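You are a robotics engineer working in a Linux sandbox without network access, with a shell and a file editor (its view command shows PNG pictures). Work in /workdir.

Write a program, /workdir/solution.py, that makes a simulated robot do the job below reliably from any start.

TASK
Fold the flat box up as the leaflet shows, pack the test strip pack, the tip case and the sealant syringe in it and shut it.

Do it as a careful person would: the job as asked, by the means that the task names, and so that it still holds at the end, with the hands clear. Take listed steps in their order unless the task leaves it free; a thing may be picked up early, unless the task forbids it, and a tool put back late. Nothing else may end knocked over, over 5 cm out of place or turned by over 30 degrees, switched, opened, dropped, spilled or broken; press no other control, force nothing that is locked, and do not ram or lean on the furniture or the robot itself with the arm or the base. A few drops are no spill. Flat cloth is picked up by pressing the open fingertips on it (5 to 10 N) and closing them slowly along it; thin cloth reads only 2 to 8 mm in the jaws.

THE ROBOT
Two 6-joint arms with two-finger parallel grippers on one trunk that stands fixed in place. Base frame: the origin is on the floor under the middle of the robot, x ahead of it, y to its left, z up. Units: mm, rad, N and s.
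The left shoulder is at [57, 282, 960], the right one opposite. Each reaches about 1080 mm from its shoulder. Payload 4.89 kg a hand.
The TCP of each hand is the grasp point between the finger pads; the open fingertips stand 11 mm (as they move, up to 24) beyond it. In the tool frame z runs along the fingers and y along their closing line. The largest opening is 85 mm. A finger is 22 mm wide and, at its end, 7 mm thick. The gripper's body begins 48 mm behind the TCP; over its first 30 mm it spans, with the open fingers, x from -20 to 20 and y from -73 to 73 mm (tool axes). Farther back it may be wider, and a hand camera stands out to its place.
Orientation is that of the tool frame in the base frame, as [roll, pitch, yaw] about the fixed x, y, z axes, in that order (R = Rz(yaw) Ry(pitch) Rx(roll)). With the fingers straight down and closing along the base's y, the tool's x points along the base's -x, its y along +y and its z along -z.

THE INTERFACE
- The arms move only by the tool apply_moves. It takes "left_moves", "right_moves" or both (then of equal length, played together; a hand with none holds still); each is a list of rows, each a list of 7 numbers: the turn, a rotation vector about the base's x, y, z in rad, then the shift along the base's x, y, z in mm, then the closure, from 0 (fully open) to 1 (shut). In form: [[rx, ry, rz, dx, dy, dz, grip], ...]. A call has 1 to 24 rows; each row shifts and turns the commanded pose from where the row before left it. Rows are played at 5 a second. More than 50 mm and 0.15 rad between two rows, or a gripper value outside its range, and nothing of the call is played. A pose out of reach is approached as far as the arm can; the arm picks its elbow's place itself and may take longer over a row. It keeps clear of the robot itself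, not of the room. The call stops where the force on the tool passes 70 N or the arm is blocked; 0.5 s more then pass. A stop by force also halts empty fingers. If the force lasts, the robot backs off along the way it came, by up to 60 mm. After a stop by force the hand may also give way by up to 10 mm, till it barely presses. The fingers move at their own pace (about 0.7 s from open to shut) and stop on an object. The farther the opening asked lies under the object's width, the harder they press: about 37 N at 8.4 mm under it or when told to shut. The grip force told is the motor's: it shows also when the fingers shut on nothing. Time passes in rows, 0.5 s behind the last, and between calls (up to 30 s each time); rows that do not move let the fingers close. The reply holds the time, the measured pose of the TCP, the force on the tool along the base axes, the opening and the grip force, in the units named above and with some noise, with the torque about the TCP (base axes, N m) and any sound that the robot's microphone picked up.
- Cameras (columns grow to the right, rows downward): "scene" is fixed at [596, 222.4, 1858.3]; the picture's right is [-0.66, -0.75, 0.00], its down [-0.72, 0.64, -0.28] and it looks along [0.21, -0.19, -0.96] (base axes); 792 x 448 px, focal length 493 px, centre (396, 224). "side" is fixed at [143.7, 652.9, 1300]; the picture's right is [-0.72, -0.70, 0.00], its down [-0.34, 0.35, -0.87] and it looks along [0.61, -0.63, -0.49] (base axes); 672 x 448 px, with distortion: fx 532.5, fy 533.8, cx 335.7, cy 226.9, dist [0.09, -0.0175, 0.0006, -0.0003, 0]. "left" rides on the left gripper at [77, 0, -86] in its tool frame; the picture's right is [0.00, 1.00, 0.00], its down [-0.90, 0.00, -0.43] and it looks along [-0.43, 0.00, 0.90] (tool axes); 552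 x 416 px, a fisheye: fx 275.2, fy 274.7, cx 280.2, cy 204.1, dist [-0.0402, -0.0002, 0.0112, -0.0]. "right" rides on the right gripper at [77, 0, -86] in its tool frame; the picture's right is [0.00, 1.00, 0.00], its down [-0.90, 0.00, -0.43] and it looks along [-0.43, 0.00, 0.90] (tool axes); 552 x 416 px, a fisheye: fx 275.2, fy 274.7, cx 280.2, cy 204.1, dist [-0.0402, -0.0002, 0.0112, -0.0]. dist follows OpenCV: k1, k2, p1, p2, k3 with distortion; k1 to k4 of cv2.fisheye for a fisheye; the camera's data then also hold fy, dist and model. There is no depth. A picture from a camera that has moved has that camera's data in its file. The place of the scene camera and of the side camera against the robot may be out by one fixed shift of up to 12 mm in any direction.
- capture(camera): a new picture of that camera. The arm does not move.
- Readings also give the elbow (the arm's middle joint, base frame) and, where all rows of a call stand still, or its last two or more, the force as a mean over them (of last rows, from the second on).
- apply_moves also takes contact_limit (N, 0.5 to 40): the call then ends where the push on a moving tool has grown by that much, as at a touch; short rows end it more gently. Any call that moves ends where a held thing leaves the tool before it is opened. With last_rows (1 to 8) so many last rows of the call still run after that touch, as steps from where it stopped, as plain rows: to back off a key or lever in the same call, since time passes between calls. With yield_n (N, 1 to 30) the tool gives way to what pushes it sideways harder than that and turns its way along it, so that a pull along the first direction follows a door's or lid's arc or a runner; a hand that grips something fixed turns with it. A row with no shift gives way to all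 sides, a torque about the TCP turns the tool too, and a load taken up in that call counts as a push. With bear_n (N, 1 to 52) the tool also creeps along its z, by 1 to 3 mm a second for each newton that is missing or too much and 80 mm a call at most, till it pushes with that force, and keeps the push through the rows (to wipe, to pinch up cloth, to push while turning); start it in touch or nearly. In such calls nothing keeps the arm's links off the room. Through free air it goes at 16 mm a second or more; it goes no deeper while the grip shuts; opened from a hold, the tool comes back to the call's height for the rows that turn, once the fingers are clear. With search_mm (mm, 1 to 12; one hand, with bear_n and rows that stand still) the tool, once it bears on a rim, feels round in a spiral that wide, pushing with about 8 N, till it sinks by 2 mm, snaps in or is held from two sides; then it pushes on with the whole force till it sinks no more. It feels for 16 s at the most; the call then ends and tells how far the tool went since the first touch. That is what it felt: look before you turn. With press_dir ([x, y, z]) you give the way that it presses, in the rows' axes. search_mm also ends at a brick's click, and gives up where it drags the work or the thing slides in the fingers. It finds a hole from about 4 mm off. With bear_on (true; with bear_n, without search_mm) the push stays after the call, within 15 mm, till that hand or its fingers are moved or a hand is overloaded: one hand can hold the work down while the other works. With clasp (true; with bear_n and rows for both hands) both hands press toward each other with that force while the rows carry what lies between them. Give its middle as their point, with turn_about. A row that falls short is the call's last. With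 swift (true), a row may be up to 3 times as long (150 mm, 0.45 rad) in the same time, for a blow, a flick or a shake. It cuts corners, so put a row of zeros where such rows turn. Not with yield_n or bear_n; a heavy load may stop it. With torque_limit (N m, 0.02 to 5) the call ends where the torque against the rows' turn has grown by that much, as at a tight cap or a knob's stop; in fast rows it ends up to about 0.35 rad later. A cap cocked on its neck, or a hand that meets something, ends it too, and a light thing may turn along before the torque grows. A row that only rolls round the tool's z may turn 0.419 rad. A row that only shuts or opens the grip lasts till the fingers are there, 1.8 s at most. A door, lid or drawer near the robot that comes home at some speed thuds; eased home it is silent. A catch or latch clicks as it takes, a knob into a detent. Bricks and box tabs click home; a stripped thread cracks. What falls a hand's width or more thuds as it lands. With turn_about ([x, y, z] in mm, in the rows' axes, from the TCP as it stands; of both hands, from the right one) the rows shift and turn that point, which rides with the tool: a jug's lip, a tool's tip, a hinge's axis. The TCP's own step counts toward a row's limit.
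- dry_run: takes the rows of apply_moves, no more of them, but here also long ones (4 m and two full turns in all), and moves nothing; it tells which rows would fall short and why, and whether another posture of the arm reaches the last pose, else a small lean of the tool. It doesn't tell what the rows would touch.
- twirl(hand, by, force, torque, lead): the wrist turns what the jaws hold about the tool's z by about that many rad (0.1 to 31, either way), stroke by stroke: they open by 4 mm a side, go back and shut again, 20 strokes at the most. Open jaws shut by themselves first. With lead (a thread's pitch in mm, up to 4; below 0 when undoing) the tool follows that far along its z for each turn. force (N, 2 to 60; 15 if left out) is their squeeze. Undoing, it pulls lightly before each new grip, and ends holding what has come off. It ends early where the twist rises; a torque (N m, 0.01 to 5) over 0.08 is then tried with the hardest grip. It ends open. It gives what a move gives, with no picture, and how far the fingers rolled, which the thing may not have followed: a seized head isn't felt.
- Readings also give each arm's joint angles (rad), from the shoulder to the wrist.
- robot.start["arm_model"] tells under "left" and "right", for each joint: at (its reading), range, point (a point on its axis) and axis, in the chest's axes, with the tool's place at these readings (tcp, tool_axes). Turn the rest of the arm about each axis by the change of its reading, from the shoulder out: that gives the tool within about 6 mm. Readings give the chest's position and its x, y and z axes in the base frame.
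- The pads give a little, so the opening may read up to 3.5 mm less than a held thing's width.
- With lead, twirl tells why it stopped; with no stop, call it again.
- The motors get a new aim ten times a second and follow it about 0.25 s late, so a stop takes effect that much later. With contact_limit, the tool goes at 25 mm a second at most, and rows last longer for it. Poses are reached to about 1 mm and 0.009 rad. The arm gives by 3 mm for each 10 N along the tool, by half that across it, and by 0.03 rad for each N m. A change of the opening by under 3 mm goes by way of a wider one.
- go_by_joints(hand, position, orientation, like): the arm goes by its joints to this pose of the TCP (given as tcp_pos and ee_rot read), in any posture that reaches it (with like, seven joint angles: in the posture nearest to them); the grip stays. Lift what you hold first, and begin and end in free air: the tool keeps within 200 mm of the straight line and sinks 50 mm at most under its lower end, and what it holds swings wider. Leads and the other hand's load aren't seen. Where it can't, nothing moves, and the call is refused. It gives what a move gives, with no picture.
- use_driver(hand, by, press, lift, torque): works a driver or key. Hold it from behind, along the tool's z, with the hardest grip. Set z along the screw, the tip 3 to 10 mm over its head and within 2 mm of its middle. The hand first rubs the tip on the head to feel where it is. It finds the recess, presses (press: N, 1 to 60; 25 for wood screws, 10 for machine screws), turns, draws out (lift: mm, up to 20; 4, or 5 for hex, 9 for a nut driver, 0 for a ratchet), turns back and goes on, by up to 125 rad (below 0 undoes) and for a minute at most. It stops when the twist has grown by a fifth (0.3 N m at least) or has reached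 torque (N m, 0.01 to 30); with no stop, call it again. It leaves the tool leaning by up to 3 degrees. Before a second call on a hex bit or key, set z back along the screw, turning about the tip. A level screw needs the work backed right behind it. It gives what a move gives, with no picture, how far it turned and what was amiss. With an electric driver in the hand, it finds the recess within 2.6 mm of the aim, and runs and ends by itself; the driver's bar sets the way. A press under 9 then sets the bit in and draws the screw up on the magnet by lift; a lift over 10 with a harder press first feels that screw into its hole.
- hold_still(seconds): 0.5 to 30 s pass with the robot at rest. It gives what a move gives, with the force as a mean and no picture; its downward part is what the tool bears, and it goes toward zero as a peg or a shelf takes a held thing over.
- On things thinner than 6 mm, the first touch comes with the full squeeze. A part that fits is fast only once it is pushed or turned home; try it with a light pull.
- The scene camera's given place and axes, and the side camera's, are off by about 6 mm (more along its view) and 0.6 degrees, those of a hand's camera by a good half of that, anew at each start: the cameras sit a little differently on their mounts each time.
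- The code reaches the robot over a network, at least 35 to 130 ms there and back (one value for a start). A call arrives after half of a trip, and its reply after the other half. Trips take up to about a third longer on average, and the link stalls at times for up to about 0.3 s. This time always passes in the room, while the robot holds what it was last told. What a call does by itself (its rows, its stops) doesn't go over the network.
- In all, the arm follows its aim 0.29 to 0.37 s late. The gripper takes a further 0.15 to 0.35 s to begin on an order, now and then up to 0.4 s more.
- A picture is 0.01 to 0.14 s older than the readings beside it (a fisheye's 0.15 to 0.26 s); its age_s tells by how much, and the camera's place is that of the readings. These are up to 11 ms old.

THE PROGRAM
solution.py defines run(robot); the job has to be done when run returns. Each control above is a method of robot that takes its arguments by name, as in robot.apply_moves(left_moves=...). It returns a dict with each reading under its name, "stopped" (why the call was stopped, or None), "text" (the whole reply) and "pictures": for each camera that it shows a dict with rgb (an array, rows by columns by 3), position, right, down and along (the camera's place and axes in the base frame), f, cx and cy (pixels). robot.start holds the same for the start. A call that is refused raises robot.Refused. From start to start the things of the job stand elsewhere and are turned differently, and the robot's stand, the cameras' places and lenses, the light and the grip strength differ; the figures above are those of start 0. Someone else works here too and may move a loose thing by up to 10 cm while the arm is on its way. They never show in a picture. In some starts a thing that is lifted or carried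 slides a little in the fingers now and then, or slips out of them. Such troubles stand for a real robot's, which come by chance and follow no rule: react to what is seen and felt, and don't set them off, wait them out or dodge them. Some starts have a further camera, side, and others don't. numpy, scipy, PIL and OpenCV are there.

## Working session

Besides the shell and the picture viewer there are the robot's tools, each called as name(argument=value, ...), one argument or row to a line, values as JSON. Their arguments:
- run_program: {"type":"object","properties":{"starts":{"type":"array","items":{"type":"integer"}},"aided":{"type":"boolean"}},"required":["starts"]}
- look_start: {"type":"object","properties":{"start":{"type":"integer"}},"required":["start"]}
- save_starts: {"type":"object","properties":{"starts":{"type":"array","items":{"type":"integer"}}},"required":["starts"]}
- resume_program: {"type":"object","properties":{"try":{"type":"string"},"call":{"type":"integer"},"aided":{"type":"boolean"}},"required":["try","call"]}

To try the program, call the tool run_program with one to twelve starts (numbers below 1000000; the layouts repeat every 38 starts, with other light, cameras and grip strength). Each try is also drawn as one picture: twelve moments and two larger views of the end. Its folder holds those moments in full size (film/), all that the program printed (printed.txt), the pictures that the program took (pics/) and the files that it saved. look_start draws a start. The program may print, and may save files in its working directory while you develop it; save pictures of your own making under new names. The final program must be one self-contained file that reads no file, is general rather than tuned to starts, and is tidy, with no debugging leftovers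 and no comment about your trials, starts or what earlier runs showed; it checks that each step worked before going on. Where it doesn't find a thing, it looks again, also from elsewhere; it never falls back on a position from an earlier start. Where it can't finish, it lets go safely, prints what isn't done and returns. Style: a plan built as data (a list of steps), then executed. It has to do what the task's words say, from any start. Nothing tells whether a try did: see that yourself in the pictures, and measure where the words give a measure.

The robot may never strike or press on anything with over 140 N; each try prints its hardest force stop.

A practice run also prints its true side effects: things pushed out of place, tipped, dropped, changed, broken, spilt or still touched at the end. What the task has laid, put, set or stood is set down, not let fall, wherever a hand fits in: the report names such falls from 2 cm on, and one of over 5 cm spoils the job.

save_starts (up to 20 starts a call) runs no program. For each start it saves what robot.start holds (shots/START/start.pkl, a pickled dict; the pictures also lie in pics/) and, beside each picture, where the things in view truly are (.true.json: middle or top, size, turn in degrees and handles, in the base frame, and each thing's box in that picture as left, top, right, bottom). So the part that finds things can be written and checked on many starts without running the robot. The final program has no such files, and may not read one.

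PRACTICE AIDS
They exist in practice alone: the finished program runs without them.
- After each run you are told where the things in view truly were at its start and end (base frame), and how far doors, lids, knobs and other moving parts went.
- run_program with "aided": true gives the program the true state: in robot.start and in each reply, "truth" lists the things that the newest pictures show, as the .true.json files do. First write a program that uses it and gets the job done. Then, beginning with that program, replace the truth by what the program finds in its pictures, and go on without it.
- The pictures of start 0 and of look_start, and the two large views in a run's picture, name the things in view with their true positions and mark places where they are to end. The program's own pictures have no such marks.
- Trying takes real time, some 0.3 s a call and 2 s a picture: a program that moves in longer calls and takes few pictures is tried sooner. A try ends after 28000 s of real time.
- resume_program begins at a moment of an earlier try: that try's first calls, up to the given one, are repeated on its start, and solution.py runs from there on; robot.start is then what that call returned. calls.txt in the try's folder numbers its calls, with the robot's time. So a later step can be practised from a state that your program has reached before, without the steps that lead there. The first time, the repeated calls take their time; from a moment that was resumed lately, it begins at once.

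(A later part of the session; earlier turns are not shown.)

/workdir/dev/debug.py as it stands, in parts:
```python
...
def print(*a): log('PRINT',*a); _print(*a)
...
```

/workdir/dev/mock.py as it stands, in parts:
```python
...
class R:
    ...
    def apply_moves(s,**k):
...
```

```bash
cd /workdir && cat dev/debug.py && dev/mk && tail -5 solution.py && cat dev/x1.txt && cat dev/st dev/rg
```

```text
import pickle,base64,traceback
np.set_printoptions(precision=1,suppress=True,linewidth=200)
_log=open('log.txt','w')
def log(*a):
    _log.write(' '.join(map(str,a))+'\n'); _log.flush()
SH={'left front ear':'LFE','right front ear':'RFE','left back ear':'LBE','right back ear':'RBE','left side':'LS','right side':'RS','front wall':'FW','wall top':'WT','inner wall':'IW','back wall':'BW','lid':'LID','left lid wing':'LW','right lid wing':'RW','lid flap':'FL'}
_st={}; _job=[None]; _n=[0]
def _truth(r):
    o=''
    for t in r.get('truth',[]):
        n=t['name'][9:]
        if n in SH: k,v=SH[n],round(t['now'])
        elif 'tilt' in t: k,v=t['name'].split()[-1],tuple(int(x) for x in (*t['centre'],t['yaw'],t['tilt']))
        else: continue
        if np.abs(np.subtract(_st.get(k,0),v)).max()>(1 if n in SH else 0): o+=f' {k}={v}'.replace(', ',','); _st[k]=v
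    return o
class Spy:
    def __init__(s,r): s.r=r; s.start=r.start; s.Refused=r.Refused; log('start',_truth(r.start))
    def __getattr__(s,k): return getattr(s.r,k)
    def capture(s,**k):
        r=s.r.capture(**k); _n[0]+=1
        log(f'#{_n[0]} cap',k['camera'],_truth(r))
        return r
    def apply_moves(s,**k):
        r=s.r.apply_moves(**k); _n[0]+=1; j=_job[0]
        j.rig.reply=r; fr=j.box or ROOM
        for h in j.rig.hands:
            if h.name+'_moves' in k:
                ex=[l for l in r['text'].split('\n') if not l.startswith(('left','right','chest','clock','stops so far'))]
                f=lambda v:','.join(f'{x:.0f}' for x in v)
                log(f"#{_n[0]} {r['clock']:.0f}s",h.name[0],f(fr.local(h.measured_tip())),'F',f(h.force(fr)),f"w{float(h.read('grip_width')):.0f}"+_truth(r),('!! '+' '.join(ex)[:150]) if ex else '')
        return r
_fit=fit_box
def fit_box(views,frame,angles,creases=(),mounts=(),**k):
    pickle.dump(([(v.picture,v.mount.copy(),[c.grey for c in _job[0].cameras.values() if c.mount is v.mount][0]) for v in views],(frame.x,frame.y,frame.yaw,frame.mirror),angles,creases),open(f'fit{_n[0]}.pkl','wb')) if SAVE else 0
    b,a,s=_fit(views,frame,angles,creases,mounts,**k)
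    log(f'FIT#{_n[0]} {b.x:.1f} {b.y:.1f} {b.yaw:.1f} q{s:.2f}',{c:round(a[c]) for c in creases} or '',*mounts,'true',_st.get('box'))
    return b,a,s
def state(b):
    f=lambda p:p and (float(p.x),float(p.y),float(p.yaw),p.mirror)
    return dict(edge=b.edge and float(b.edge),box=f(b.box),site=f(b.site),angles={k:float(v) for k,v in b.angles.items()},places={t.name:f(p) for t,p in b.places.items()},
      cams={n:(c.mount.tolist(),c.grey and [float(g) for g in c.grey]) for n,c in b.cameras.items()},n=_n[0],w=[h.width for h in b.rig.hands])
def restore(b,s):
    f=lambda p:p and Frame(*p)
    b.edge,b.box,b.site,b.angles=s['edge'],f(s['box']),f(s['site']),s['angles']; _n[0]=s['n']
    b.places={t:f(s['places'][t.name]) for t in THINGS if t.name in s['places']}
    for n,(m,g) in s['cams'].items(): b.cameras[n].mount[:]=m; b.cameras[n].grey=g
    for h,w in zip(b.rig.hands,s['w']): h.width=w; h.resync()
    if b.box: b.front,b.rear=(b.rig.right,b.rig.left)[::b.box.mirror]
_print=print
def print(*a): log('PRINT',*a); _print(*a)
_attempt=attempt
def attempt(bench,step):
    title=step.title
    i=[p[0] for p in PLAN].index(title); _job[0]=bench
    if i<FIRST or i>LAST: return True
    if i==FIRST and STATE: restore(bench,STATE)
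    log('STEP',i,title,'call',_n[0],'edge',bench.edge); open('states.txt','a').write(repr((i,state(bench)))+'\n')
    return _attempt(bench,step)
_run=run
def run(robot):
    try: _run(Spy(robot))
    except Exception: log('CRASH = '+' | '.join(traceback.format_exc().split('\n')[-8:])); print('CRASH')
FIRST,LAST,STATE,SAVE=0,99,None,True
_sa=search_angle
def search_angle(views,frame,angles,crease):
    r=_sa(views,frame,angles,crease); log('ANG',crease,r); return r
    except Exception: log('CRASH = '+' | '.join(traceback.format_exc().split('\n')[-8:])); print('CRASH')
FIRST,LAST,STATE,SAVE=0,99,None,True
_sa=search_angle
def search_angle(views,frame,angles,crease):
    r=_sa(views,frame,angles,crease); log('ANG',crease,r); return r
FIRST=15
_sd=set_down; _drops=[]
def set_down(hand,place,floor,height,via=()):
    d=_drops.pop(0) if _drops else None
    if not d: return _sd(hand,place,floor,height,via)
    b=_job[0].box
    hand.hop(b,d[0],tool(d[1]),via=[b.local(p) for p in via[:1]],height=height); hand.grip(85); hand.grip(0)
    raise Trouble('TEST drop')
_mv=Hand.move; _skip=[1]
def move(self,frame,points,*a,**k):
    b=_job[0]; p=np.reshape(points,(-1,3))
    if _skip and self is b.front and b.is_packed(SYRINGE) and self.width==0 and k.get('step')==4 and p[-1][1]<-80:
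        if p[-1][2]<62: _skip.pop()
        return False
    return _mv(self,frame,points,*a,**k)
Hand.move=move
#!/bin/bash
# st RUN STEP [pattern]: log lines of one step
for d in /workdir/runs/$1*; do echo "== $(basename $d)"; awk -v s=$2 '/^STEP/{n=$2} n==s' $d/log.txt | grep -E "${3:-=|FIT|!!|PRINT}" | cut -c1-${W:-120}; done
#!/bin/bash
# rg RUN FROM TO : log lines of these calls
for d in /workdir/runs/$1*; do awk -v a=$2 -v b=$3 '/^#/{n=substr($1,2)+0} n>=a && n<=b' $d/log.txt | cut -c1-${W:-140}; done
```

run_program(
  starts=[92,93,94,95,97,98,99,100],
  aided=true,
)

```text
start 92: the program ran to its end; ended at 1239 s after 529 calls; force stops 0; side effects: none; picture: runs/057_start92/film.png
truly, at the start (base frame, mm): flat box middle [670.0, -134.0, 741.0], turned 15.0 degrees; test strip pack middle [690.0, 334.0, 749.0], turned -45.0 degrees; flat box inside top [670.0, -133.0, 743.0], turned 15.0 degrees; tip case middle [583.0, -505.0, 750.0], turned -128.0 degrees; sealant syringe middle [551.0, -386.0, 750.0], turned -24.0 degrees; flat box lid middle [609.0, 87.0, 741.0], turned to 0.0 degrees (shut 90.0, open 0.0); flat box left lid wing middle [501.0, 60.0, 741.0], turned to 0.0 degrees (shut 90.0, open 0.0); flat box lid flap middle [581.0, 190.0, 741.0], turned to 0.0 degrees (shut 90.0, open 0.0); flat box back wall middle [639.0, -21.0, 741.0], turned to -0.0 degrees (shut 90.0, open 0.0); flat box left back ear middle [522.0, -54.0, 741.0], turned to 0.0 degrees (shut 90.0, open 0.0); flat box right lid wing middle [716.0, 120.0, 741.0], turned to 0.0 degrees (shut 90.0, open 0.0); flat box left front ear middle [584.0, -280.0, 741.0], turned to -0.0 degrees (shut 90.0, open 0.0); flat box inner wall middle [717.0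, -303.0, 741.0], turned to -0.0 degrees (shut 90.0, open 0.0); flat box right back ear middle [757.0, 11.0, 741.0], turned to 0.0 degrees (shut 90.0, open 0.0); flat box wall top middle [709.0, -275.0, 741.0], turned to -0.0 degrees (shut 90.0, open 0.0); flat box left side middle [553.0, -167.0, 741.0], turned to 0.0 degrees (shut 90.0, open 0.0)
truly, at the end (base frame, mm): flat box middle [567.0, -130.0, 741.0], turned -1.0 degrees; test strip pack middle [542.0, -73.0, 752.0], turned -1.0 degrees; flat box inside top [567.0, -128.0, 743.0], turned -1.0 degrees; tip case middle [616.0, -127.0, 753.0], turned 179.0 degrees; sealant syringe middle [541.0, -171.0, 753.0], turned -91.0 degrees; flat box wall top middle [566.0, -218.0, 792.0], turned to 91.1 degrees (shut 90.0, open 0.0); flat box front wall middle [566.0, -222.0, 767.0], turned to 89.4 degrees (shut 90.0, open 0.0); flat box right front ear middle [634.0, -219.0, 767.0], turned to 89.6 degrees (shut 90.0, open 0.0); flat box inner wall middle [566.0, -214.0, 767.0], turned to 88.1 degrees (shut 90.0, open 0.0); flat box lid flap middle [566.0, -210.0, 771.0], turned to 87.1 degrees (shut 90.0, open 0.0); flat box left front ear middle [498.0, -217.0, 767.0], turned to 89.6 degrees (shut 90.0, open 0.0); flat box lid middle [567.0, -123.0, 792.0], turned to 92.5 degrees (shut 90.0, open 0.0); flat box right lid wing middle [658.0, -127.0, 772.0], turned to 92.1 degrees (shut 90.0, open 0.0); flat box right side middle [664.0, -131.0, 767.0], turned to 89.3 degrees (shut 90.0, open 0.0); flat box left lid wing middle [476.0, -125.0, 772.0], turned to 93.8 degrees (shut 90.0, open 0.0); flat box left side middle [470.0, -129.0, 767.0], turned to 89.3 degrees (shut 90.0, open 0.0)
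truly, parts that move: flat box lid turns from 90 (shut) to 0 (open) degrees: 0 at the start, -1 to 92.5 on the way, 92.5 at the end; flat box left lid wing turns from 90 (shut) to 0 (open) degrees: 0 at the start, -0.2 to 163.1 on the way, 93.8 at the end; flat box lid flap turns from 90 (shut) to 0 (open) degrees: 0 at the start, 0 to 103 on the way, 87.1 at the end; flat box back wall turns from 90 (shut) to 0 (open) degrees: -0 at the start, -0 to 90.5 on the way, 87.5 at the end; flat box left back ear turns from 90 (shut) to 0 (open) degrees: 0 at the start, 0 to 153.6 on the way, 89.4 at the end; flat box right lid wing turns from 90 (shut) to 0 (open) degrees: 0 at the start, -0.1 to 160.1 on the way, 92.1 at the end; flat box left front ear turns from 90 (shut) to 0 (open) degrees: -0 at the start, -0 to 156.7 on the way, 89.6 at the end; flat box inner wall turns from 90 (shut) to 0 (open) degrees: -0 at the start, -0.4 to 110.6 on the way, 88.1 at the end
The box is folded, packed and shut.

start 93: the program ran to its end; ended at 1297 s after 544 calls; force stops 0; side effects: none; picture: runs/057_start93/film.png
truly, at the start (base frame, mm): flat box middle [704.0, -149.0, 741.0], turned -10.0 degrees; test strip pack middle [609.0, 283.0, 749.0], turned -43.0 degrees; flat box inside top [704.0, -147.0, 743.0], turned -10.0 degrees; tip case middle [761.0, -500.0, 750.0], turned 57.0 degrees; sealant syringe middle [560.0, -444.0, 750.0], turned 38.0 degrees; flat box left back ear middle [604.0, -12.0, 741.0], turned to 0.0 degrees (shut 90.0, open 0.0); flat box left lid wing middle [635.0, 100.0, 741.0], turned to 0.0 degrees (shut 90.0, open 0.0); flat box left side middle [583.0, -127.0, 741.0], turned to 0.0 degrees (shut 90.0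, open 0.0); flat box back wall middle [724.0, -33.0, 741.0], turned to -0.0 degrees (shut 90.0, open 0.0); flat box lid middle [744.0, 77.0, 741.0], turned to 0.0 degrees (shut 90.0, open 0.0); flat box inner wall middle [673.0, -321.0, 741.0], turned to 0.0 degrees (shut 90.0, open 0.0); flat box lid flap middle [763.0, 183.0, 741.0], turned to 0.0 degrees (shut 90.0, open 0.0); flat box wall top middle [678.0, -293.0, 741.0], turned to -0.0 degrees (shut 90.0, open 0.0); flat box left front ear middle [563.0, -243.0, 741.0], turned to -0.0 degrees (shut 90.0, open 0.0); flat box front wall middle [683.0, -264.0, 741.0], turned to -0.0 degrees (shut 90.0, open 0.0); flat box right back ear middle [844.0, -56.0, 741.0], turned to 0.0 degrees (shut 90.0, open 0.0)
truly, at the end (base frame, mm): flat box middle [564.0, -140.0, 741.0], turned -1.0 degrees; test strip pack middle [536.0, -84.0, 752.0], turned -2.0 degrees; flat box inside top [564.0, -138.0, 743.0], turned -1.0 degrees; tip case middle [610.0, -140.0, 753.0], turned -2.0 degrees; sealant syringe middle [542.0, -179.0, 753.0], turned 89.0 degrees; flat box wall top middle [562.0, -229.0, 792.0], turned to 90.7 degrees (shut 90.0, open 0.0); flat box front wall middle [562.0, -232.0, 767.0], turned to 89.4 degrees (shut 90.0, open 0.0); flat box right front ear middle [629.0, -230.0, 767.0], turned to 89.6 degrees (shut 90.0, open 0.0); flat box inner wall middle [562.0, -225.0, 767.0], turned to 88.5 degrees (shut 90.0, open 0.0); flat box lid flap middle [562.0, -220.0, 771.0], turned to 87.1 degrees (shut 90.0, open 0.0); flat box left front ear middle [494.0, -227.0, 767.0], turned to 89.6 degrees (shut 90.0, open 0.0); flat box lid middle [564.0, -133.0, 792.0], turned to 92.6 degrees (shut 90.0, open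 0.0); flat box right lid wing middle [655.0, -138.0, 772.0], turned to 92.4 degrees (shut 90.0, open 0.0); flat box right side middle [660.0, -142.0, 767.0], turned to 89.3 degrees (shut 90.0, open 0.0); flat box left lid wing middle [473.0, -135.0, 772.0], turned to 93.2 degrees (shut 90.0, open 0.0); flat box left side middle [467.0, -138.0, 767.0], turned to 89.3 degrees (shut 90.0, open 0.0)
truly, parts that move: flat box left back ear turns from 90 (shut) to 0 (open) degrees: 0 at the start, 0 to 156.4 on the way, 89.4 at the end; flat box left lid wing turns from 90 (shut) to 0 (open) degrees: 0 at the start, -0.2 to 162.1 on the way, 93.2 at the end; flat box left side turns from 90 (shut) to 0 (open) degrees: 0 at the start, 0 to 92 on the way, 89.3 at the end; flat box back wall turns from 90 (shut) to 0 (open) degrees: -0 at the start, -0 to 90.5 on the way, 87.5 at the end; flat box lid turns from 90 (shut) to 0 (open) degrees: 0 at the start, -1.1 to 92.6 on the way, 92.6 at the end; flat box inner wall turns from 90 (shut) to 0 (open) degrees: 0 at the start, -0.3 to 110.1 on the way, 88.5 at the end; flat box lid flap turns from 90 (shut) to 0 (open) degrees: 0 at the start, 0 to 96.6 on the way, 87.1 at the end; flat box wall top turns from 90 (shut) to 0 (open) degrees: -0 at the start, -0 to 98.5 on the way, 90.7 at the end
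The box is folded, packed and shut.

start 94: the program ran to its end; ended at 1185 s after 476 calls; force stops 0; side effects: none; picture: runs/057_start94/film.png
truly, at the start (base frame, mm): flat box middle [736.0, -169.0, 741.0], turned 7.0 degrees; test strip pack middle [770.0, 389.0, 749.0], turned -172.0 degrees; flat box inside top [736.0, -167.0, 743.0], turned 7.0 degrees; tip case middle [963.0, -431.0, 750.0], turned 8.0 degrees; sealant syringe middle [767.0, -432.0, 750.0], turned -101.0 degrees; flat box lid flap middle [693.0, 165.0, 741.0], turned to 0.0 degrees (shut 90.0, open 0.0); flat box lid middle [707.0, 59.0, 741.0], turned to 0.0 degrees (shut 90.0, open 0.0); flat box left lid wing middle [595.0, 48.0, 741.0], turned to 0.0 degrees (shut 90.0, open 0.0); flat box left front ear middle [630.0, -301.0, 741.0], turned to -0.0 degrees (shut 90.0, open 0.0); flat box right lid wing middle [817.0, 76.0, 741.0], turned to 0.0 degrees (shut 90.0, open 0.0); flat box back wall middle [721.0, -52.0, 741.0], turned to -0.0 degrees (shut 90.0, open 0.0); flat box left back ear middle [600.0, -68.0, 741.0], turned to 0.0 degrees (shut 90.0, open 0.0); flat box inner wall middle [758.0, -342.0, 741.0], turned to -0.0 degrees (shut 90.0, open 0.0); flat box wall top middle [754.0, -314.0, 741.0], turned to -0.0 degrees (shut 90.0, open 0.0); flat box left side middle [615.0, -184.0, 741.0], turned to 0.0 degrees (shut 90.0, open 0.0); flat box right back ear middle [842.0, -38.0, 741.0], turned to 0.0 degrees (shut 90.0, open 0.0)
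truly, at the end (base frame, mm): flat box middle [708.0, -88.0, 741.0], turned 0.0 degrees; test strip pack middle [683.0, -34.0, 752.0], turned 180.0 degrees; flat box inside top [708.0, -87.0, 743.0], turned 0.0 degrees; tip case middle [963.0, -431.0, 750.0], turned 9.0 degrees; sealant syringe middle [767.0, -432.0, 750.0], turned -101.0 degrees; flat box lid flap middle [708.0, 187.0, 891.0], turned to 54.8 degrees (shut 90.0, open 0.0); flat box wall top middle [708.0, -177.0, 792.0], turned to 91.2 degrees (shut 90.0, open 0.0); flat box front wall middle [707.0, -180.0, 767.0], turned to 89.4 degrees (shut 90.0, open 0.0); flat box right front ear middle [775.0, -177.0, 767.0], turned to 89.6 degrees (shut 90.0, open 0.0); flat box inner wall middle [708.0, -173.0, 767.0], turned to 88.0 degrees (shut 90.0, open 0.0); flat box left front ear middle [640.0, -177.0, 767.0], turned to 89.6 degrees (shut 90.0, open 0.0); flat box lid middle [708.0, 116.0, 820.0], turned to -0.6 degrees (shut 90.0, open 0.0); flat box right lid wing middle [799.0, 107.0, 839.0], turned to 92.6 degrees (shut 90.0, open 0.0); flat box left lid wing middle [617.0, 108.0, 839.0], turned to 92.9 degrees (shut 90.0, open 0.0); flat box right side middle [805.0, -89.0, 767.0], turned to 89.2 degrees (shut 90.0, open 0.0); flat box left side middle [611.0, -88.0, 767.0], turned to 89.2 degrees (shut 90.0, open 0.0)
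truly, parts that move: flat box lid flap turns from 90 (shut) to 0 (open) degrees: 0 at the start, 0 to 96.9 on the way, 54.8 at the end; flat box lid turns from 90 (shut) to 0 (open) degrees: 0 at the start, -1.1 to 11.4 on the way, -0.6 at the end; flat box left lid wing turns from 90 (shut) to 0 (open) degrees: 0 at the start, -0.4 to 160.2 on the way, 92.9 at the end; flat box left front ear turns from 90 (shut) to 0 (open) degrees: -0 at the start, -0 to 157.7 on the way, 89.6 at the end; flat box right lid wing turns from 90 (shut) to 0 (open) degrees: 0 at the start, -0.1 to 159.7 on the way, 92.6 at the end; flat box back wall turns from 90 (shut) to 0 (open) degrees: -0 at the start, -0 to 35.8 on the way, 35.4 at the end; flat box left back ear turns from 90 (shut) to 0 (open) degrees: 0 at the start, 0 to 157.1 on the way, 91 at the end; flat box inner wall turns from 90 (shut) to 0 (open) degrees: -0 at the start, -1.6 to 110.6 on the way, 88 at the end
pack the tip case: the right arm stopped in row 3 (right hand): the held thing left the tool; the commanded pose is now the measured one
pack the tip case: a move was refused: row 1 steps farther than a row can; nothing moved
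pack the tip case: a move was refused: row 1 steps farther than a row can; nothing moved
Not done: pack the tip case; pack the sealant syringe; shut the lid

start 95: the program ran to its end; ended at 1326 s after 546 calls; force stops 0; side effects: none; picture: runs/057_start95/film.png
truly, at the start (base frame, mm): flat box middle [748.0, -94.0, 741.0], turned -11.0 degrees; test strip pack middle [737.0, 425.0, 749.0], turned 108.0 degrees; flat box inside top [749.0, -92.0, 743.0], turned -11.0 degrees; tip case middle [935.0, -422.0, 750.0], turned 37.0 degrees; sealant syringe middle [640.0, -328.0, 750.0], turned 67.0 degrees; flat box left lid wing middle [685.0, 157.0, 741.0], turned to 0.0 degrees (shut 90.0, open 0.0); flat box left back ear middle [652.0, 45.0, 741.0], turned to 0.0 degrees (shut 90.0, open 0.0); flat box inner wall middle [714.0, -265.0, 741.0], turned to -0.0 degrees (shut 90.0, open 0.0); flat box left side middle [629.0, -69.0, 741.0], turned to 0.0 degrees (shut 90.0, open 0.0); flat box lid middle [794.0, 131.0, 741.0], turned to 0.0 degrees (shut 90.0, open 0.0); flat box wall top middle [719.0, -237.0, 741.0], turned to -0.0 degrees (shut 90.0, open 0.0); flat box back wall middle [772.0, 21.0, 741.0], turned to -0.0 degrees (shut 90.0, open 0.0); flat box lid flap middle [815.0, 236.0, 741.0], turned to 0.0 degrees (shut 90.0, open 0.0); flat box front wall middle [725.0, -209.0, 741.0], turned to -0.0 degrees (shut 90.0, open 0.0); flat box left front ear middle [605.0, -185.0, 741.0], turned to -0.0 degrees (shut 90.0, open 0.0)
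truly, at the end (base frame, mm): flat box middle [656.0, -44.0, 741.0], turned -2.0 degrees; test strip pack middle [632.0, 10.0, 752.0], turned 178.0 degrees; flat box inside top [656.0, -43.0, 743.0], turned -2.0 degrees; tip case middle [706.0, -45.0, 753.0], turned -2.0 degrees; sealant syringe middle [638.0, -85.0, 753.0], turned 88.0 degrees; flat box wall top middle [653.0, -133.0, 793.0], turned to 90.3 degrees (shut 90.0, open 0.0); flat box right front ear middle [721.0, -135.0, 767.0], turned to 89.6 degrees (shut 90.0, open 0.0); flat box front wall middle [653.0, -136.0, 767.0], turned to 89.4 degrees (shut 90.0, open 0.0); flat box inner wall middle [653.0, -129.0, 767.0], turned to 88.9 degrees (shut 90.0, open 0.0); flat box lid flap middle [654.0, -125.0, 771.0], turned to 87.2 degrees (shut 90.0, open 0.0); flat box left front ear middle [586.0, -130.0, 767.0], turned to 89.6 degrees (shut 90.0, open 0.0); flat box lid middle [656.0, -37.0, 792.0], turned to 92.5 degrees (shut 90.0, open 0.0); flat box back wall middle [659.0, 48.0, 767.0], turned to 87.5 degrees (shut 90.0, open 0.0); flat box right side middle [753.0, -48.0, 767.0], turned to 89.3 degrees (shut 90.0, open 0.0); flat box right lid wing middle [748.0, -44.0, 772.0], turned to 91.7 degrees (shut 90.0, open 0.0); flat box right back ear middle [727.0, 42.0, 767.0], turned to 89.5 degrees (shut 90.0, open 0.0)
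truly, parts that move: flat box left lid wing turns from 90 (shut) to 0 (open) degrees: 0 at the start, -0.2 to 160.7 on the way, 92.5 at the end; flat box left back ear turns from 90 (shut) to 0 (open) degrees: 0 at the start, 0 to 155.6 on the way, 89.4 at the end; flat box inner wall turns from 90 (shut) to 0 (open) degrees: -0 at the start, -1.6 to 110.8 on the way, 88.9 at the end; flat box left side turns from 90 (shut) to 0 (open) degrees: 0 at the start, -0.2 to 92 on the way, 89.3 at the end; flat box lid turns from 90 (shut) to 0 (open) degrees: 0 at the start, -1.2 to 92.5 on the way, 92.5 at the end; flat box wall top turns from 90 (shut) to 0 (open) degrees: -0 at the start, -0 to 98.2 on the way, 90.3 at the end; flat box back wall turns from 90 (shut) to 0 (open) degrees: -0 at the start, -0 to 90.5 on the way, 87.5 at the end; flat box lid flap turns from 90 (shut) to 0 (open) degrees: 0 at the start, 0 to 98.9 on the way, 87.2 at the end
The box is folded, packed and shut.

start 97: the program ran to its end; ended at 1303 s after 538 calls; force stops 0; side effects: none; picture: runs/057_start97/film.png
truly, at the start (base frame, mm): flat box middle [782.0, -161.0, 742.0], turned 7.0 degrees; test strip pack middle [621.0, 320.0, 749.0], turned -116.0 degrees; flat box inside top [782.0, -160.0, 743.0], turned 7.0 degrees; tip case middle [821.0, -472.0, 750.0], turned 89.0 degrees; sealant syringe middle [663.0, -496.0, 750.0], turned 29.0 degrees; flat box lid flap middle [743.0, 173.0, 741.0], turned to 0.0 degrees (shut 90.0, open 0.0); flat box left lid wing middle [644.0, 56.0, 741.0], turned to 0.0 degrees (shut 90.0, open 0.0); flat box lid middle [755.0, 66.0, 741.0], turned to 0.0 degrees (shut 90.0, open 0.0); flat box left back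 ear middle [647.0, -60.0, 742.0], turned to 0.0 degrees (shut 90.0, open 0.0); flat box left front ear middle [675.0, -292.0, 741.0], turned to 0.0 degrees (shut 90.0, open 0.0); flat box right lid wing middle [866.0, 83.0, 741.0], turned to 0.0 degrees (shut 90.0, open 0.0); flat box back wall middle [768.0, -45.0, 741.0], turned to -0.0 degrees (shut 90.0, open 0.0); flat box inner wall middle [803.0, -335.0, 741.0], turned to 0.0 degrees (shut 90.0, open 0.0); flat box wall top middle [799.0, -307.0, 741.0], turned to 0.0 degrees (shut 90.0, open 0.0); flat box front wall middle [796.0, -278.0, 741.0], turned to 0.0 degrees (shut 90.0, open 0.0); flat box right back ear middle [890.0, -31.0, 742.0], turned to 0.0 degrees (shut 90.0, open 0.0)
truly, at the end (base frame, mm): flat box middle [657.0, -150.0, 741.0], turned 0.0 degrees; test strip pack middle [631.0, -93.0, 752.0], turned -180.0 degrees; flat box inside top [657.0, -148.0, 743.0], turned 0.0 degrees; tip case middle [703.0, -143.0, 753.0], turned 180.0 degrees; sealant syringe middle [639.0, -190.0, 753.0], turned 90.0 degrees; flat box wall top middle [657.0, -238.0, 792.0], turned to 90.7 degrees (shut 90.0, open 0.0); flat box right front ear middle [724.0, -239.0, 767.0], turned to 89.6 degrees (shut 90.0, open 0.0); flat box front wall middle [657.0, -242.0, 767.0], turned to 89.4 degrees (shut 90.0, open 0.0); flat box inner wall middle [657.0, -235.0, 767.0], turned to 88.5 degrees (shut 90.0, open 0.0); flat box lid flap middle [657.0, -230.0, 771.0], turned to 87.1 degrees (shut 90.0, open 0.0); flat box left front ear middle [589.0, -238.0, 767.0], turned to 89.6 degrees (shut 90.0, open 0.0); flat box lid middle [657.0, -143.0, 792.0], turned to 92.6 degrees (shut 90.0, open 0.0); flat box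 right lid wing middle [749.0, -146.0, 772.0], turned to 92.2 degrees (shut 90.0, open 0.0); flat box right side middle [754.0, -150.0, 767.0], turned to 89.3 degrees (shut 90.0, open 0.0); flat box left lid wing middle [566.0, -146.0, 772.0], turned to 93.0 degrees (shut 90.0, open 0.0); flat box left side middle [561.0, -149.0, 767.0], turned to 89.3 degrees (shut 90.0, open 0.0)
truly, parts that move: flat box lid flap turns from 90 (shut) to 0 (open) degrees: 0 at the start, 0 to 101.5 on the way, 87.1 at the end; flat box left lid wing turns from 90 (shut) to 0 (open) degrees: 0 at the start, -0.2 to 161.7 on the way, 93 at the end; flat box lid turns from 90 (shut) to 0 (open) degrees: 0 at the start, -1 to 92.6 on the way, 92.6 at the end; flat box left back ear turns from 90 (shut) to 0 (open) degrees: 0 at the start, 0 to 156.2 on the way, 89.4 at the end; flat box left front ear turns from 90 (shut) to 0 (open) degrees: 0 at the start, 0 to 157.4 on the way, 89.6 at the end; flat box right lid wing turns from 90 (shut) to 0 (open) degrees: 0 at the start, -0.2 to 160.3 on the way, 92.2 at the end; flat box back wall turns from 90 (shut) to 0 (open) degrees: -0 at the start, -0 to 90.5 on the way, 87.5 at the end; flat box inner wall turns from 90 (shut) to 0 (open) degrees: 0 at the start, -1.6 to 111.4 on the way, 88.5 at the end
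The box is folded, packed and shut.

start 98: the program ran to its end; ended at 1258 s after 520 calls; force stops 0; side effects: none; picture: runs/057_start98/film.png
truly, at the start (base frame, mm): flat box middle [726.0, -104.0, 741.0], turned 19.0 degrees; test strip pack middle [719.0, 395.0, 749.0], turned 122.0 degrees; flat box inside top [726.0, -103.0, 743.0], turned 19.0 degrees; tip case middle [937.0, -304.0, 750.0], turned -7.0 degrees; sealant syringe middle [631.0, -403.0, 750.0], turned 163.0 degrees; flat box left lid wing middle [544.0, 79.0, 741.0], turned to 0.0 degrees (shut 90.0, open 0.0); flat box lid middle [651.0, 112.0, 741.0], turned to 0.0 degrees (shut 90.0, open 0.0); flat box lid flap middle [615.0, 214.0, 741.0], turned to 0.0 degrees (shut 90.0, open 0.0); flat box back wall middle [688.0, 6.0, 741.0], turned to -0.0 degrees (shut 90.0, open 0.0); flat box left back ear middle [573.0, -34.0, 741.0], turned to 0.0 degrees (shut 90.0, open 0.0); flat box right lid wing middle [756.0, 152.0, 741.0], turned to 0.0 degrees (shut 90.0, open 0.0); flat box left front ear middle [650.0, -255.0, 741.0], turned to -0.0 degrees (shut 90.0, open 0.0); flat box left side middle [611.0, -144.0, 741.0], turned to 0.0 degrees (shut 90.0, open 0.0); flat box right back ear middle [803.0, 46.0, 741.0], turned to 0.0 degrees (shut 90.0, open 0.0); flat box front wall middle [765.0, -215.0, 741.0], turned to -0.0 degrees (shut 90.0, open 0.0); flat box wall top middle [775.0, -242.0, 741.0], turned to -0.0 degrees (shut 90.0, open 0.0)
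truly, at the end (base frame, mm): flat box middle [614.0, -103.0, 741.0], turned 0.0 degrees; test strip pack middle [588.0, -48.0, 752.0], turned 180.0 degrees; flat box inside top [614.0, -101.0, 743.0], turned 0.0 degrees; tip case middle [662.0, -96.0, 753.0], turned 0.0 degrees; sealant syringe middle [596.0, -143.0, 753.0], turned 89.0 degrees; flat box wall top middle [614.0, -191.0, 792.0], turned to 90.8 degrees (shut 90.0, open 0.0); flat box front wall middle [614.0, -195.0, 767.0], turned to 89.4 degrees (shut 90.0, open 0.0); flat box right front ear middle [681.0, -192.0, 767.0], turned to 89.6 degrees (shut 90.0, open 0.0); flat box inner wall middle [614.0, -187.0, 767.0], turned to 88.4 degrees (shut 90.0, open 0.0); flat box lid flap middle [614.0, -183.0, 771.0], turned to 87.0 degrees (shut 90.0, open 0.0); flat box left front ear middle [546.0, -191.0, 767.0], turned to 89.6 degrees (shut 90.0, open 0.0); flat box lid middle [614.0, -96.0, 792.0], turned to 92.7 degrees (shut 90.0, open 0.0); flat box right lid wing middle [706.0, -99.0, 772.0], turned to 90.8 degrees (shut 90.0, open 0.0); flat box right side middle [711.0, -103.0, 767.0], turned to 89.3 degrees (shut 90.0, open 0.0); flat box left lid wing middle [523.0, -98.0, 772.0], turned to 92.8 degrees (shut 90.0, open 0.0); flat box left side middle [518.0, -102.0, 767.0], turned to 89.3 degrees (shut 90.0, open 0.0)
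truly, parts that move: flat box left lid wing turns from 90 (shut) to 0 (open) degrees: 0 at the start, -0.4 to 161.1 on the way, 92.8 at the end; flat box lid turns from 90 (shut) to 0 (open) degrees: 0 at the start, -1.2 to 92.7 on the way, 92.7 at the end; flat box lid flap turns from 90 (shut) to 0 (open) degrees: 0 at the start, 0 to 106.2 on the way, 87 at the end; flat box back wall turns from 90 (shut) to 0 (open) degrees: -0 at the start, -0 to 90.5 on the way, 87.5 at the end; flat box left back ear turns from 90 (shut) to 0 (open) degrees: 0 at the start, 0 to 156.4 on the way, 89.4 at the end; flat box right lid wing turns from 90 (shut) to 0 (open) degrees: 0 at the start, 0 to 157.8 on the way, 90.8 at the end; flat box left front ear turns from 90 (shut) to 0 (open) degrees: -0 at the start, -0 to 155.7 on the way, 89.6 at the end; flat box left side turns from 90 (shut) to 0 (open) degrees: 0 at the start, 0 to 92 on the way, 89.3 at the end
The box is folded, packed and shut.

start 99: the program ran to its end; ended at 1289 s after 548 calls; force stops 0; side effects: none; picture: runs/057_start99/film.png
truly, at the start (base frame, mm): flat box middle [741.0, 122.0, 741.0], turned 158.0 degrees; test strip pack middle [788.0, 477.0, 749.0], turned 83.0 degrees; flat box inside top [741.0, 120.0, 743.0], turned 158.0 degrees; tip case middle [672.0, -447.0, 750.0], turned 80.0 degrees; sealant syringe middle [761.0, -297.0, 750.0], turned 148.0 degrees; flat box right front ear middle [672.0, 277.0, 741.0], turned to -0.0 degrees (shut 90.0, open 0.0); flat box right side middle [628.0, 168.0, 741.0], turned to 0.0 degrees (shut 90.0, open 0.0); flat box lid flap middle [614.0, -190.0, 741.0], turned to 0.0 degrees (shut 90.0, open 0.0);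 flat box right back ear middle [584.0, 60.0, 741.0], turned to 0.0 degrees (shut 90.0, open 0.0); flat box lid middle [655.0, -91.0, 741.0], turned to 0.0 degrees (shut 90.0, open 0.0); flat box front wall middle [785.0, 230.0, 741.0], turned to -0.0 degrees (shut 90.0, open 0.0); flat box right lid wing middle [550.0, -52.0, 741.0], turned to 0.0 degrees (shut 90.0, open 0.0); flat box wall top middle [796.0, 257.0, 741.0], turned to -0.0 degrees (shut 90.0, open 0.0); flat box inner wall middle [807.0, 283.0, 741.0], turned to -0.0 degrees (shut 90.0, open 0.0); flat box left lid wing middle [757.0, -136.0, 741.0], turned to 0.0 degrees (shut 90.0, open 0.0); flat box back wall middle [697.0, 13.0, 741.0], turned to -0.0 degrees (shut 90.0, open 0.0)
truly, at the end (base frame, mm): flat box middle [664.0, 148.0, 741.0], turned 180.0 degrees; test strip pack middle [640.0, 93.0, 752.0], turned 1.0 degrees; flat box inside top [664.0, 147.0, 743.0], turned 180.0 degrees; tip case middle [708.0, 144.0, 753.0], turned 0.0 degrees; sealant syringe middle [644.0, 186.0, 753.0], turned 90.0 degrees; flat box wall top middle [665.0, 237.0, 792.0], turned to 91.0 degrees (shut 90.0, open 0.0); flat box front wall middle [665.0, 240.0, 767.0], turned to 89.4 degrees (shut 90.0, open 0.0); flat box left front ear middle [733.0, 236.0, 767.0], turned to 89.6 degrees (shut 90.0, open 0.0); flat box inner wall middle [665.0, 233.0, 767.0], turned to 88.2 degrees (shut 90.0, open 0.0); flat box lid flap middle [665.0, 229.0, 771.0], turned to 87.0 degrees (shut 90.0, open 0.0); flat box right front ear middle [597.0, 237.0, 767.0], turned to 89.6 degrees (shut 90.0, open 0.0); flat box lid middle [664.0, 141.0, 792.0], turned to 92.7 degrees (shut 90.0, open 0.0); flat box left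 lid wing middle [756.0, 144.0, 772.0], turned to 92.4 degrees (shut 90.0, open 0.0); flat box left side middle [761.0, 148.0, 767.0], turned to 89.3 degrees (shut 90.0, open 0.0); flat box right lid wing middle [573.0, 145.0, 772.0], turned to 92.6 degrees (shut 90.0, open 0.0); flat box right side middle [568.0, 149.0, 767.0], turned to 89.3 degrees (shut 90.0, open 0.0)
truly, parts that move: flat box right front ear turns from 90 (shut) to 0 (open) degrees: -0 at the start, -0 to 157.4 on the way, 89.6 at the end; flat box right side turns from 90 (shut) to 0 (open) degrees: 0 at the start, 0 to 92 on the way, 89.3 at the end; flat box lid flap turns from 90 (shut) to 0 (open) degrees: 0 at the start, 0 to 100.5 on the way, 87 at the end; flat box right back ear turns from 90 (shut) to 0 (open) degrees: 0 at the start, 0 to 155.8 on the way, 89.4 at the end; flat box lid turns from 90 (shut) to 0 (open) degrees: 0 at the start, -1.2 to 92.7 on the way, 92.7 at the end; flat box front wall turns from 90 (shut) to 0 (open) degrees: -0 at the start, -0 to 91.4 on the way, 89.4 at the end; flat box right lid wing turns from 90 (shut) to 0 (open) degrees: 0 at the start, -0.4 to 161.5 on the way, 92.6 at the end; flat box wall top turns from 90 (shut) to 0 (open) degrees: -0 at the start, -0 to 98 on the way, 91 at the end
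pack the tip case: the tip case is not between the fingers
The box is folded, packed and shut.

start 100: the program ran to its end; ended at 1364 s after 583 calls; force stops 0; side effects: none; picture: runs/057_start100/film.png
truly, at the start (base frame, mm): flat box middle [730.0, -155.0, 741.0], turned -6.0 degrees; test strip pack middle [744.0, 310.0, 749.0], turned 106.0 degrees; flat box inside top [730.0, -153.0, 743.0], turned -6.0 degrees; tip case middle [827.0, -485.0, 750.0], turned -91.0 degrees; sealant syringe middle [672.0, -442.0, 750.0], turned -162.0 degrees; flat box left lid wing middle [644.0, 88.0, 741.0], turned to 0.0 degrees (shut 90.0, open 0.0); flat box inner wall middle [711.0, -329.0, 741.0], turned to -0.0 degrees (shut 90.0, open 0.0); flat box left back ear middle [621.0, -26.0, 741.0], turned to 0.0 degrees (shut 90.0, open 0.0); flat box left front ear middle [596.0, -259.0, 741.0], turned to -0.0 degrees (shut 90.0, open 0.0); flat box wall top middle [714.0, -300.0, 741.0], turned to -0.0 degrees (shut 90.0, open 0.0); flat box front wall middle [717.0, -272.0, 741.0], turned to -0.0 degrees (shut 90.0, open 0.0); flat box lid middle [755.0, 73.0, 741.0], turned to 0.0 degrees (shut 90.0, open 0.0); flat box left side middle [608.0, -142.0, 741.0], turned to 0.0 degrees (shut 90.0, open 0.0); flat box back wall middle [743.0, -39.0, 741.0], turned to -0.0 degrees (shut 90.0, open 0.0); flat box lid flap middle [767.0, 180.0, 741.0], turned to 0.0 degrees (shut 90.0, open 0.0); flat box right front ear middle [838.0, -285.0, 741.0], turned to -0.0 degrees (shut 90.0, open 0.0)
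truly, at the end (base frame, mm): flat box middle [664.0, -146.0, 741.0], turned -2.0 degrees; test strip pack middle [637.0, -90.0, 752.0], turned 178.0 degrees; flat box inside top [664.0, -144.0, 743.0], turned -2.0 degrees; tip case middle [712.0, -144.0, 753.0], turned -2.0 degrees; sealant syringe middle [637.0, -185.0, 753.0], turned -92.0 degrees; flat box wall top middle [661.0, -235.0, 792.0], turned to 91.0 degrees (shut 90.0, open 0.0); flat box right front ear middle [729.0, -237.0, 767.0], turned to 89.6 degrees (shut 90.0, open 0.0); flat box front wall middle [661.0, -238.0, 767.0], turned to 89.4 degrees (shut 90.0, open 0.0); flat box inner wall middle [661.0, -231.0, 767.0], turned to 88.2 degrees (shut 90.0, open 0.0); flat box lid flap middle [661.0, -226.0, 771.0], turned to 87.0 degrees (shut 90.0, open 0.0); flat box left front ear middle [594.0, -232.0, 767.0], turned to 89.6 degrees (shut 90.0, open 0.0); flat box lid middle [664.0, -139.0, 792.0], turned to 92.6 degrees (shut 90.0, open 0.0); flat box right lid wing middle [756.0, -145.0, 772.0], turned to 91.5 degrees (shut 90.0, open 0.0); flat box right side middle [761.0, -149.0, 767.0], turned to 89.3 degrees (shut 90.0, open 0.0); flat box left lid wing middle [573.0, -139.0, 772.0], turned to 91.8 degrees (shut 90.0, open 0.0); flat box left side middle [567.0, -143.0, 767.0], turned to 89.3 degrees (shut 90.0, open 0.0)
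truly, parts that move: flat box left lid wing turns from 90 (shut) to 0 (open) degrees: 0 at the start, -0.2 to 159.8 on the way, 91.8 at the end; flat box inner wall turns from 90 (shut) to 0 (open) degrees: -0 at the start, -1.6 to 110.4 on the way, 88.2 at the end; flat box left back ear turns from 90 (shut) to 0 (open) degrees: 0 at the start, 0 to 154.3 on the way, 89.4 at the end; flat box left front ear turns from 90 (shut) to 0 (open) degrees: -0 at the start, -0 to 157 on the way, 89.6 at the end; flat box wall top turns from 90 (shut) to 0 (open) degrees: -0 at the start, -0 to 98.1 on the way, 91 at the end; flat box front wall turns from 90 (shut) to 0 (open) degrees: -0 at the start, -0 to 91.9 on the way, 89.4 at the end; flat box lid turns from 90 (shut) to 0 (open) degrees: 0 at the start, -1 to 92.6 on the way, 92.6 at the end; flat box left side turns from 90 (shut) to 0 (open) degrees: 0 at the start, 0 to 92 on the way, 89.3 at the end
pack the test strip pack: the left arm stopped in row 20 (left hand): the held thing left the tool; the commanded pose is now the measured one
The box is folded, packed and shut.
```

```bash
cd /workdir && dev/br 057 | sed -E 's/([-0-9,]+;) \1/\1/g'; W=200 dev/st 057_start94 13 '.'
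```

```text
== 057_start100 22:28
|S0@0 |S1@22 |S2@26 |S3@26 |S4@48 |S5@70 91,92; |S6@115 90,90; |S7@159 52,54; |S8@205 3,-4; 3,-3; 48,16; |S9@276 91,91,88; |S10@351 94,94,58; |S11@409 35; |S12@446 34; |S13@490 34; |S14@512 34; |S15@530 34,1; 
PRINT pack the test strip pack: the left arm stopped in row 20 (left hand): the held thing left the tool; the commanded pose is now the measured one
PRINT The box is folded, packed and shut.
== 057_start92 22:28
|S0@0 |S1@21 |S2@25 |S3@25 |S4@48 |S5@71 90,92; |S6@117 91,91; |S7@160 51,55; |S8@208 47,18; |S9@244 91,92,89; |S10@318 96,94,59; |S11@376 35; |S12@416 35; |S13@437 35; |S14@457 35; |S15@474 33,3; 
PRINT The box is folded, packed and shut.
== 057_start93 22:28
|S0@0 |S1@21 |S2@25 |S3@25 |S4@47 |S5@71 92,93; |S6@117 88,90; |S7@161 54,53; |S8@207 47,18; |S9@244 90,91,88; |S10@336 95,95,59; |S11@395 35; |S12@433 35; |S13@453 36; |S14@473 36; |S15@491 35,0; 
PRINT The box is folded, packed and shut.
== 057_start94 22:28
|S0@0 |S1@22 |S2@26 |S3@26 |S4@26 |S5@48 93,93; |S6@94 91,91; |S7@139 54,54; |S8@183 4,-4; 3,-4; 46,18; |S9@252 91,91,88; |S10@321 95,94,58; |S11@379 35; |S12@417 35; |S13@437 
PRINT pack the tip case: the right arm stopped in row 3 (right hand): the held thing left the tool; the commanded pose is now the measured one
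PRINT pack the tip case: a move was refused: row 1 steps farther than a row can; nothing moved
PRINT pack the tip case: a move was refused: row 1 steps farther than a row can; nothing moved
== 057_start95 22:28
|S0@0 |S1@21 |S2@25 |S3@25 |S4@25 |S5@49 92,91; |S6@91 92,91; |S7@137 54,54; |S8@186 3,-5; 3,-4; 48,16; |S9@255 91,91,89; |S10@337 95,94,60; |S11@395 35; |S12@432 35; |S13@454 35; |S14@475 35; |S15@493 34,2; 
PRINT The box is folded, packed and shut.
== 057_start97 22:28
|S0@0 |S1@22 |S2@26 |S3@26 |S4@26 |S5@48 92,91; |S6@94 90,90; |S7@139 55,53; |S8@186 3,63; 2,-2; 47,15; |S9@256 91,91,87; |S10@328 95,95,60; |S11@387 36; |S12@425 35; |S13@447 36; |S14@468 36; |S15@485 36,0; 
PRINT The box is folded, packed and shut.
== 057_start98 22:28
|S0@0 |S1@21 |S2@25 |S3@25 |S4@25 |S5@48 91,91; |S6@93 91,92; |S7@139 52,54; |S8@184 48,15; |S9@218 90,91,89; |S10@310 95,93,57; |S11@368 35; |S12@406 34; |S13@428 35; |S14@450 35; |S15@467 33,3; 
PRINT The box is folded, packed and shut.
== 057_start99 22:28
|S0@0 |S1@21 |S2@25 |S3@25 |S4@25 |S5@49 91,91; |S6@93 91,91; |S7@136 54,53; |S8@181 1,60; 1,1; 44,20; |S9@250 91,90,88; |S10@321 95,95,57; 95,95,58; |S11@381 35; |S12@419 35; |S13@435 35; |S14@474 35; |S15@493 34,1; 
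FIT#5 742.9 114.7 -23.1 q0.56  true (741, 122, 741, 158, 0)
PRINT pack the tip case: the tip case is not between the fingers
PRINT The box is folded, packed and shut.
== 057_start94
STEP 13 pack the tip case call 437 edge 598.75
#438 1097s l 30,-1,240 F 0,-1,1 w85 
#439 1100s l 38,515,240 F -0,-0,-1 w85 
#440 1104s r 236,-343,238 F 1,0,0 w85 
#441 1111s r 236,-343,89 F -0,1,0 w85 
#442 1112s r 256,-343,90 F 0,0,-0 w85 
#443 cap right 
#444 1114s r 256,-343,60 F 0,1,-0 w64 
#445 1117s r 256,-343,5 F -0,-1,0 w64 
#446 1118s r 256,-343,6 F -0,0,-0 w44 
#447 1120s r 256,-343,4 F 1,0,1 w44 
#448 1123s r 256,-343,77 F 1,-0,0 w0 case=(963,-431,750,9,0) !! stopped in row 3 (right hand): the held thing left the tool; the commanded pose is now the measured one
#449 1124s r 256,-343,77 F -1,0,-0 w0 
PRINT pack the tip case: the right arm stopped in row 3 (right hand): the held thing left the tool; the commanded pose is now the measured one
#450 1125s l 38,515,240 F -1,0,1 w85 
#451 1128s l 37,515,270 F 1,-0,0 w85 
#452 1129s r 256,-343,77 F 0,0,0 w0 
#453 1132s r 256,-343,106 F -0,-0,0 w0 
#454 1133s l 38,517,241 F 0,0,-0 w85 
#455 1135s r 254,-344,168 F -1,0,0 w0 
#456 1137s r 42,-343,168 F 1,-0,0 w85 
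#457 1140s r 257,-342,169 F 0,-1,-1 w85 
#458 1147s r 257,-342,18 F -1,0,-1 w85 
PRINT pack the tip case: a move was refused: row 1 steps farther than a row can; nothing moved
#459 1148s l 38,516,240 F -1,1,-0 w85 
#460 1151s l 38,517,270 F 0,0,-0 w85 
#461 1152s r 257,-342,18 F -0,0,0 w85 
#462 1155s r 257,-342,48 F 0,1,-0 w85 
#463 1156s l 37,517,240 F 0,0,1 w85 
#464 1158s r 255,-342,184 F -1,-0,1 w85 
#465 1161s r 43,-342,184 F 0,-1,0 w85 
#466 1163s r 255,-342,185 F 0,-0,-0 w85 
#467 1170s r 254,-343,35 F 0,1,-0 w85 
PRINT pack the tip case: a move was refused: row 1 steps farther than a row can; nothing moved
#468 1172s l 38,517,240 F 0,0,-1 w85 
#469 1174s l 37,517,270 F 1,-0,-1 w85 
#470 1176s r 254,-343,35 F 0,0,-0 w85 
#471 1178s r 253,-343,64 F -0,-1,-1 w85 
#472 1180s l 38,517,241 F 1,-0,-0 w85 
#473 1182s r 252,-343,201 F 0,-1,0 w85 
#474 1185s r 42,-344,200 F 0,0,1 w85 
PRINT Not done: pack the tip case; pack the sealant syringe; shut the lid
```

```bash
cd /workdir && W=170 dev/st 057_start99 13 '.' | head -24; W=170 dev/st 057_start100 12 '.' | head -60
```

```text
== 057_start99
STEP 13 pack the tip case call 435 edge 551.25
#436 1033s l 31,0,240 F 0,-1,0 w85 
#437 1036s l 33,-284,241 F 0,-1,-0 w85 
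#438 1040s r 14,597,240 F 0,1,0 w85 
#439 1047s r 13,597,90 F 0,-1,0 w85 
#440 1048s r 13,595,89 F 0,0,0 w85 
#441 1049s r 12,595,90 F 0,0,-0 w85 
#442 cap right 
#443 1051s r 12,595,60 F -0,-0,0 w64 case=(646,-389,750,80,0) 
#444 1054s r 13,594,6 F -0,1,-0 w64 
#445 1056s r 13,594,6 F -1,-0,-0 w44 
#446 1058s r 13,594,4 F -0,0,-1 w0 
PRINT pack the tip case: the tip case is not between the fingers
#447 1059s l 33,-283,241 F -1,0,-0 w85 
#448 1061s l 33,-284,270 F 0,0,-1 w85 
#449 1063s r 13,594,4 F 1,-0,-1 w0 
#450 1065s r 12,594,33 F 1,-0,-0 w0 
#451 1066s l 34,-285,239 F -1,-0,0 w85 
#452 1068s r 13,595,241 F -0,-0,0 w0 
#453 1072s r 39,577,241 F 0,-0,-0 w85 
#454 1075s r 12,593,240 F 1,0,0 w85 
#455 1082s r 11,594,91 F -0,1,0 w85 
#456 1084s r 12,592,90 F -0,0,0 w85 
== 057_start100
STEP 12 pack the test strip pack call 446 edge 551.25
#447 1064s r 41,1,240 F -0,0,-0 w86 
#448 1067s r 47,-287,239 F -1,0,-0 w86 
#449 1070s l 66,458,239 F -1,0,0 w85 
#450 1077s l 64,456,88 F -0,1,-1 w85 
#451 1079s l 65,457,90 F -0,-0,0 w85 
#452 cap left 
#453 1080s l 66,458,61 F 0,-0,0 w65 
#454 1083s l 65,457,7 F -0,1,-0 w65 
#455 1084s l 66,458,8 F 0,-0,1 w45 pack=(745,310,749,106,0) 
#456 1086s l 66,458,5 F 0,-0,1 w45 
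#457 1088s l 66,456,112 F 0,0,-2 w45 pack=(745,309,856,106,0) 
#458 1092s l 171,205,112 F 0,-1,-1 w0 pack=(848,216,749,179,0) !! heard: thud stopped in row 20 (left hand): the held thing left the tool; the commanded pose is now the m
#459 1094s l 171,207,112 F 0,-0,1 w0 
PRINT pack the test strip pack: the left arm stopped in row 20 (left hand): the held thing left the tool; the commanded pose is now the measured one
#460 1095s l 171,207,112 F 0,-0,1 w0 
#461 1097s l 171,207,140 F -1,0,-1 w0 
#462 1099s r 47,-287,239 F 0,-1,-1 w86 
#463 1101s r 47,-287,269 F -0,0,0 w86 
#464 1103s l 172,206,242 F -0,-0,1 w0 
#465 1106s l 18,573,241 F -0,0,-0 w85 
#466 1107s r 48,-285,240 F 1,-0,-1 w86 
#467 1110s l 65,455,241 F 0,-0,-1 w85 
#468 1117s l 66,454,91 F -0,0,-0 w85 
#469 1118s l 65,455,90 F 0,-0,-0 w85 
#470 cap left 
#471 1122s l 155,365,91 F -0,-0,0 w85 
#472 1123s l 157,366,91 F -1,-0,0 w85 
#473 1125s l 158,366,89 F -1,-1,-0 w85 
#474 cap left 
#475 1126s l 176,366,90 F 0,1,-0 w85 
#476 cap left 
#477 1127s l 175,366,59 F -0,-1,1 w65 
#478 1131s l 175,366,4 F 0,0,-1 w65 
#479 1132s l 176,366,4 F -1,-1,1 w45 pack=(849,217,749,178,0) 
#480 1134s l 176,366,2 F -0,0,2 w45 pack=(849,218,749,178,0) 
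#481 1135s l 175,366,109 F 0,-0,-2 w45 pack=(848,217,855,178,0) 
#482 1139s l -26,55,109 F 0,-1,-2 w45 pack=(637,-87,856,178,0) 
#483 1140s l -26,54,110 F 0,0,-2 w45 pack=(637,-88,857,178,1) 
#484 1146s l -26,53,5 F -0,0,-0 w45 pack=(637,-89,752,178,0) !! stopped in row 6 (left hand): the force on the tool changed by as much as was asked; the commanded pose no
#485 1147s l -26,53,5 F -0,-0,0 w45 
#486 1149s l -26,53,9 F 2,1,1 w55 
#487 1150s l -27,52,80 F 1,-0,-1 w55 
#488 1152s l -25,53,201 F 0,0,1 w55 
#489 1153s l 29,1,198 F -1,1,0 w85 
#490 cap left 
FIT#490 664.5 -141.7 -1.9 q0.98 {'back wall': 34} true (664, -145, 741, -2, 0)
ANG back wall 35.0
FIT#490 664.5 -141.7 -1.9 q0.98 {'back wall': 34} true (664, -145, 741, -2, 0)
```

```bash
cd /workdir && ls runs/057_start94 | grep -v '^fit' ; sed -n '440p;448p;455p' runs/057_start94/calls.txt | cut -c1-700; grep -il "short\|reach" runs/*/log.txt | head; grep -h -i "short\|reach" runs/*/printed.txt | cut -c1-250 | sort | uniq -c | sort -rn | head
```

```text
calls.txt
film
film.png
log.txt
pics
printed.txt
solution.py
states.txt
440 1103.5 s apply_moves
448 1122.6 s apply_moves
455 1134.7 s apply_moves
      1 {'stopped': None, 'text': 'left hand would fall short: row 1 (row 1: joint 3 at its end (1 is at the shoulder); short by 484.0 mm and 0.0 rad; no clear posture reaches the last pose from here)', 'left hand would fall short': 'row 1 (row 1: joint 3 at
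```

```bash
cd /workdir && cat > solution.py <<'E'
def run(robot):
    def go(rows):
        r=robot.apply_moves(right_moves=rows+[[0,0,0,0,0,0,0]]*2)
        print([l for l in r['text'].split('\n') if not l.startswith(('left','chest','right_j','right_el','right_w','right_g','right_f'))], r['stopped'], [k for k in r if not k.startswith(('left_','right_'))])
    go([[0,0,0,44,-11,-18,0]]*10)
    go([[0,0,0,0,0,30,0]]*6)
    go([[0,0,0,0,0,-30,0]]*2)
    go([[0,0,0,30,0,0,0]]*4+[[0,0,0,-30,0,0,0]]*4)
E
```

```text
(no output)
```

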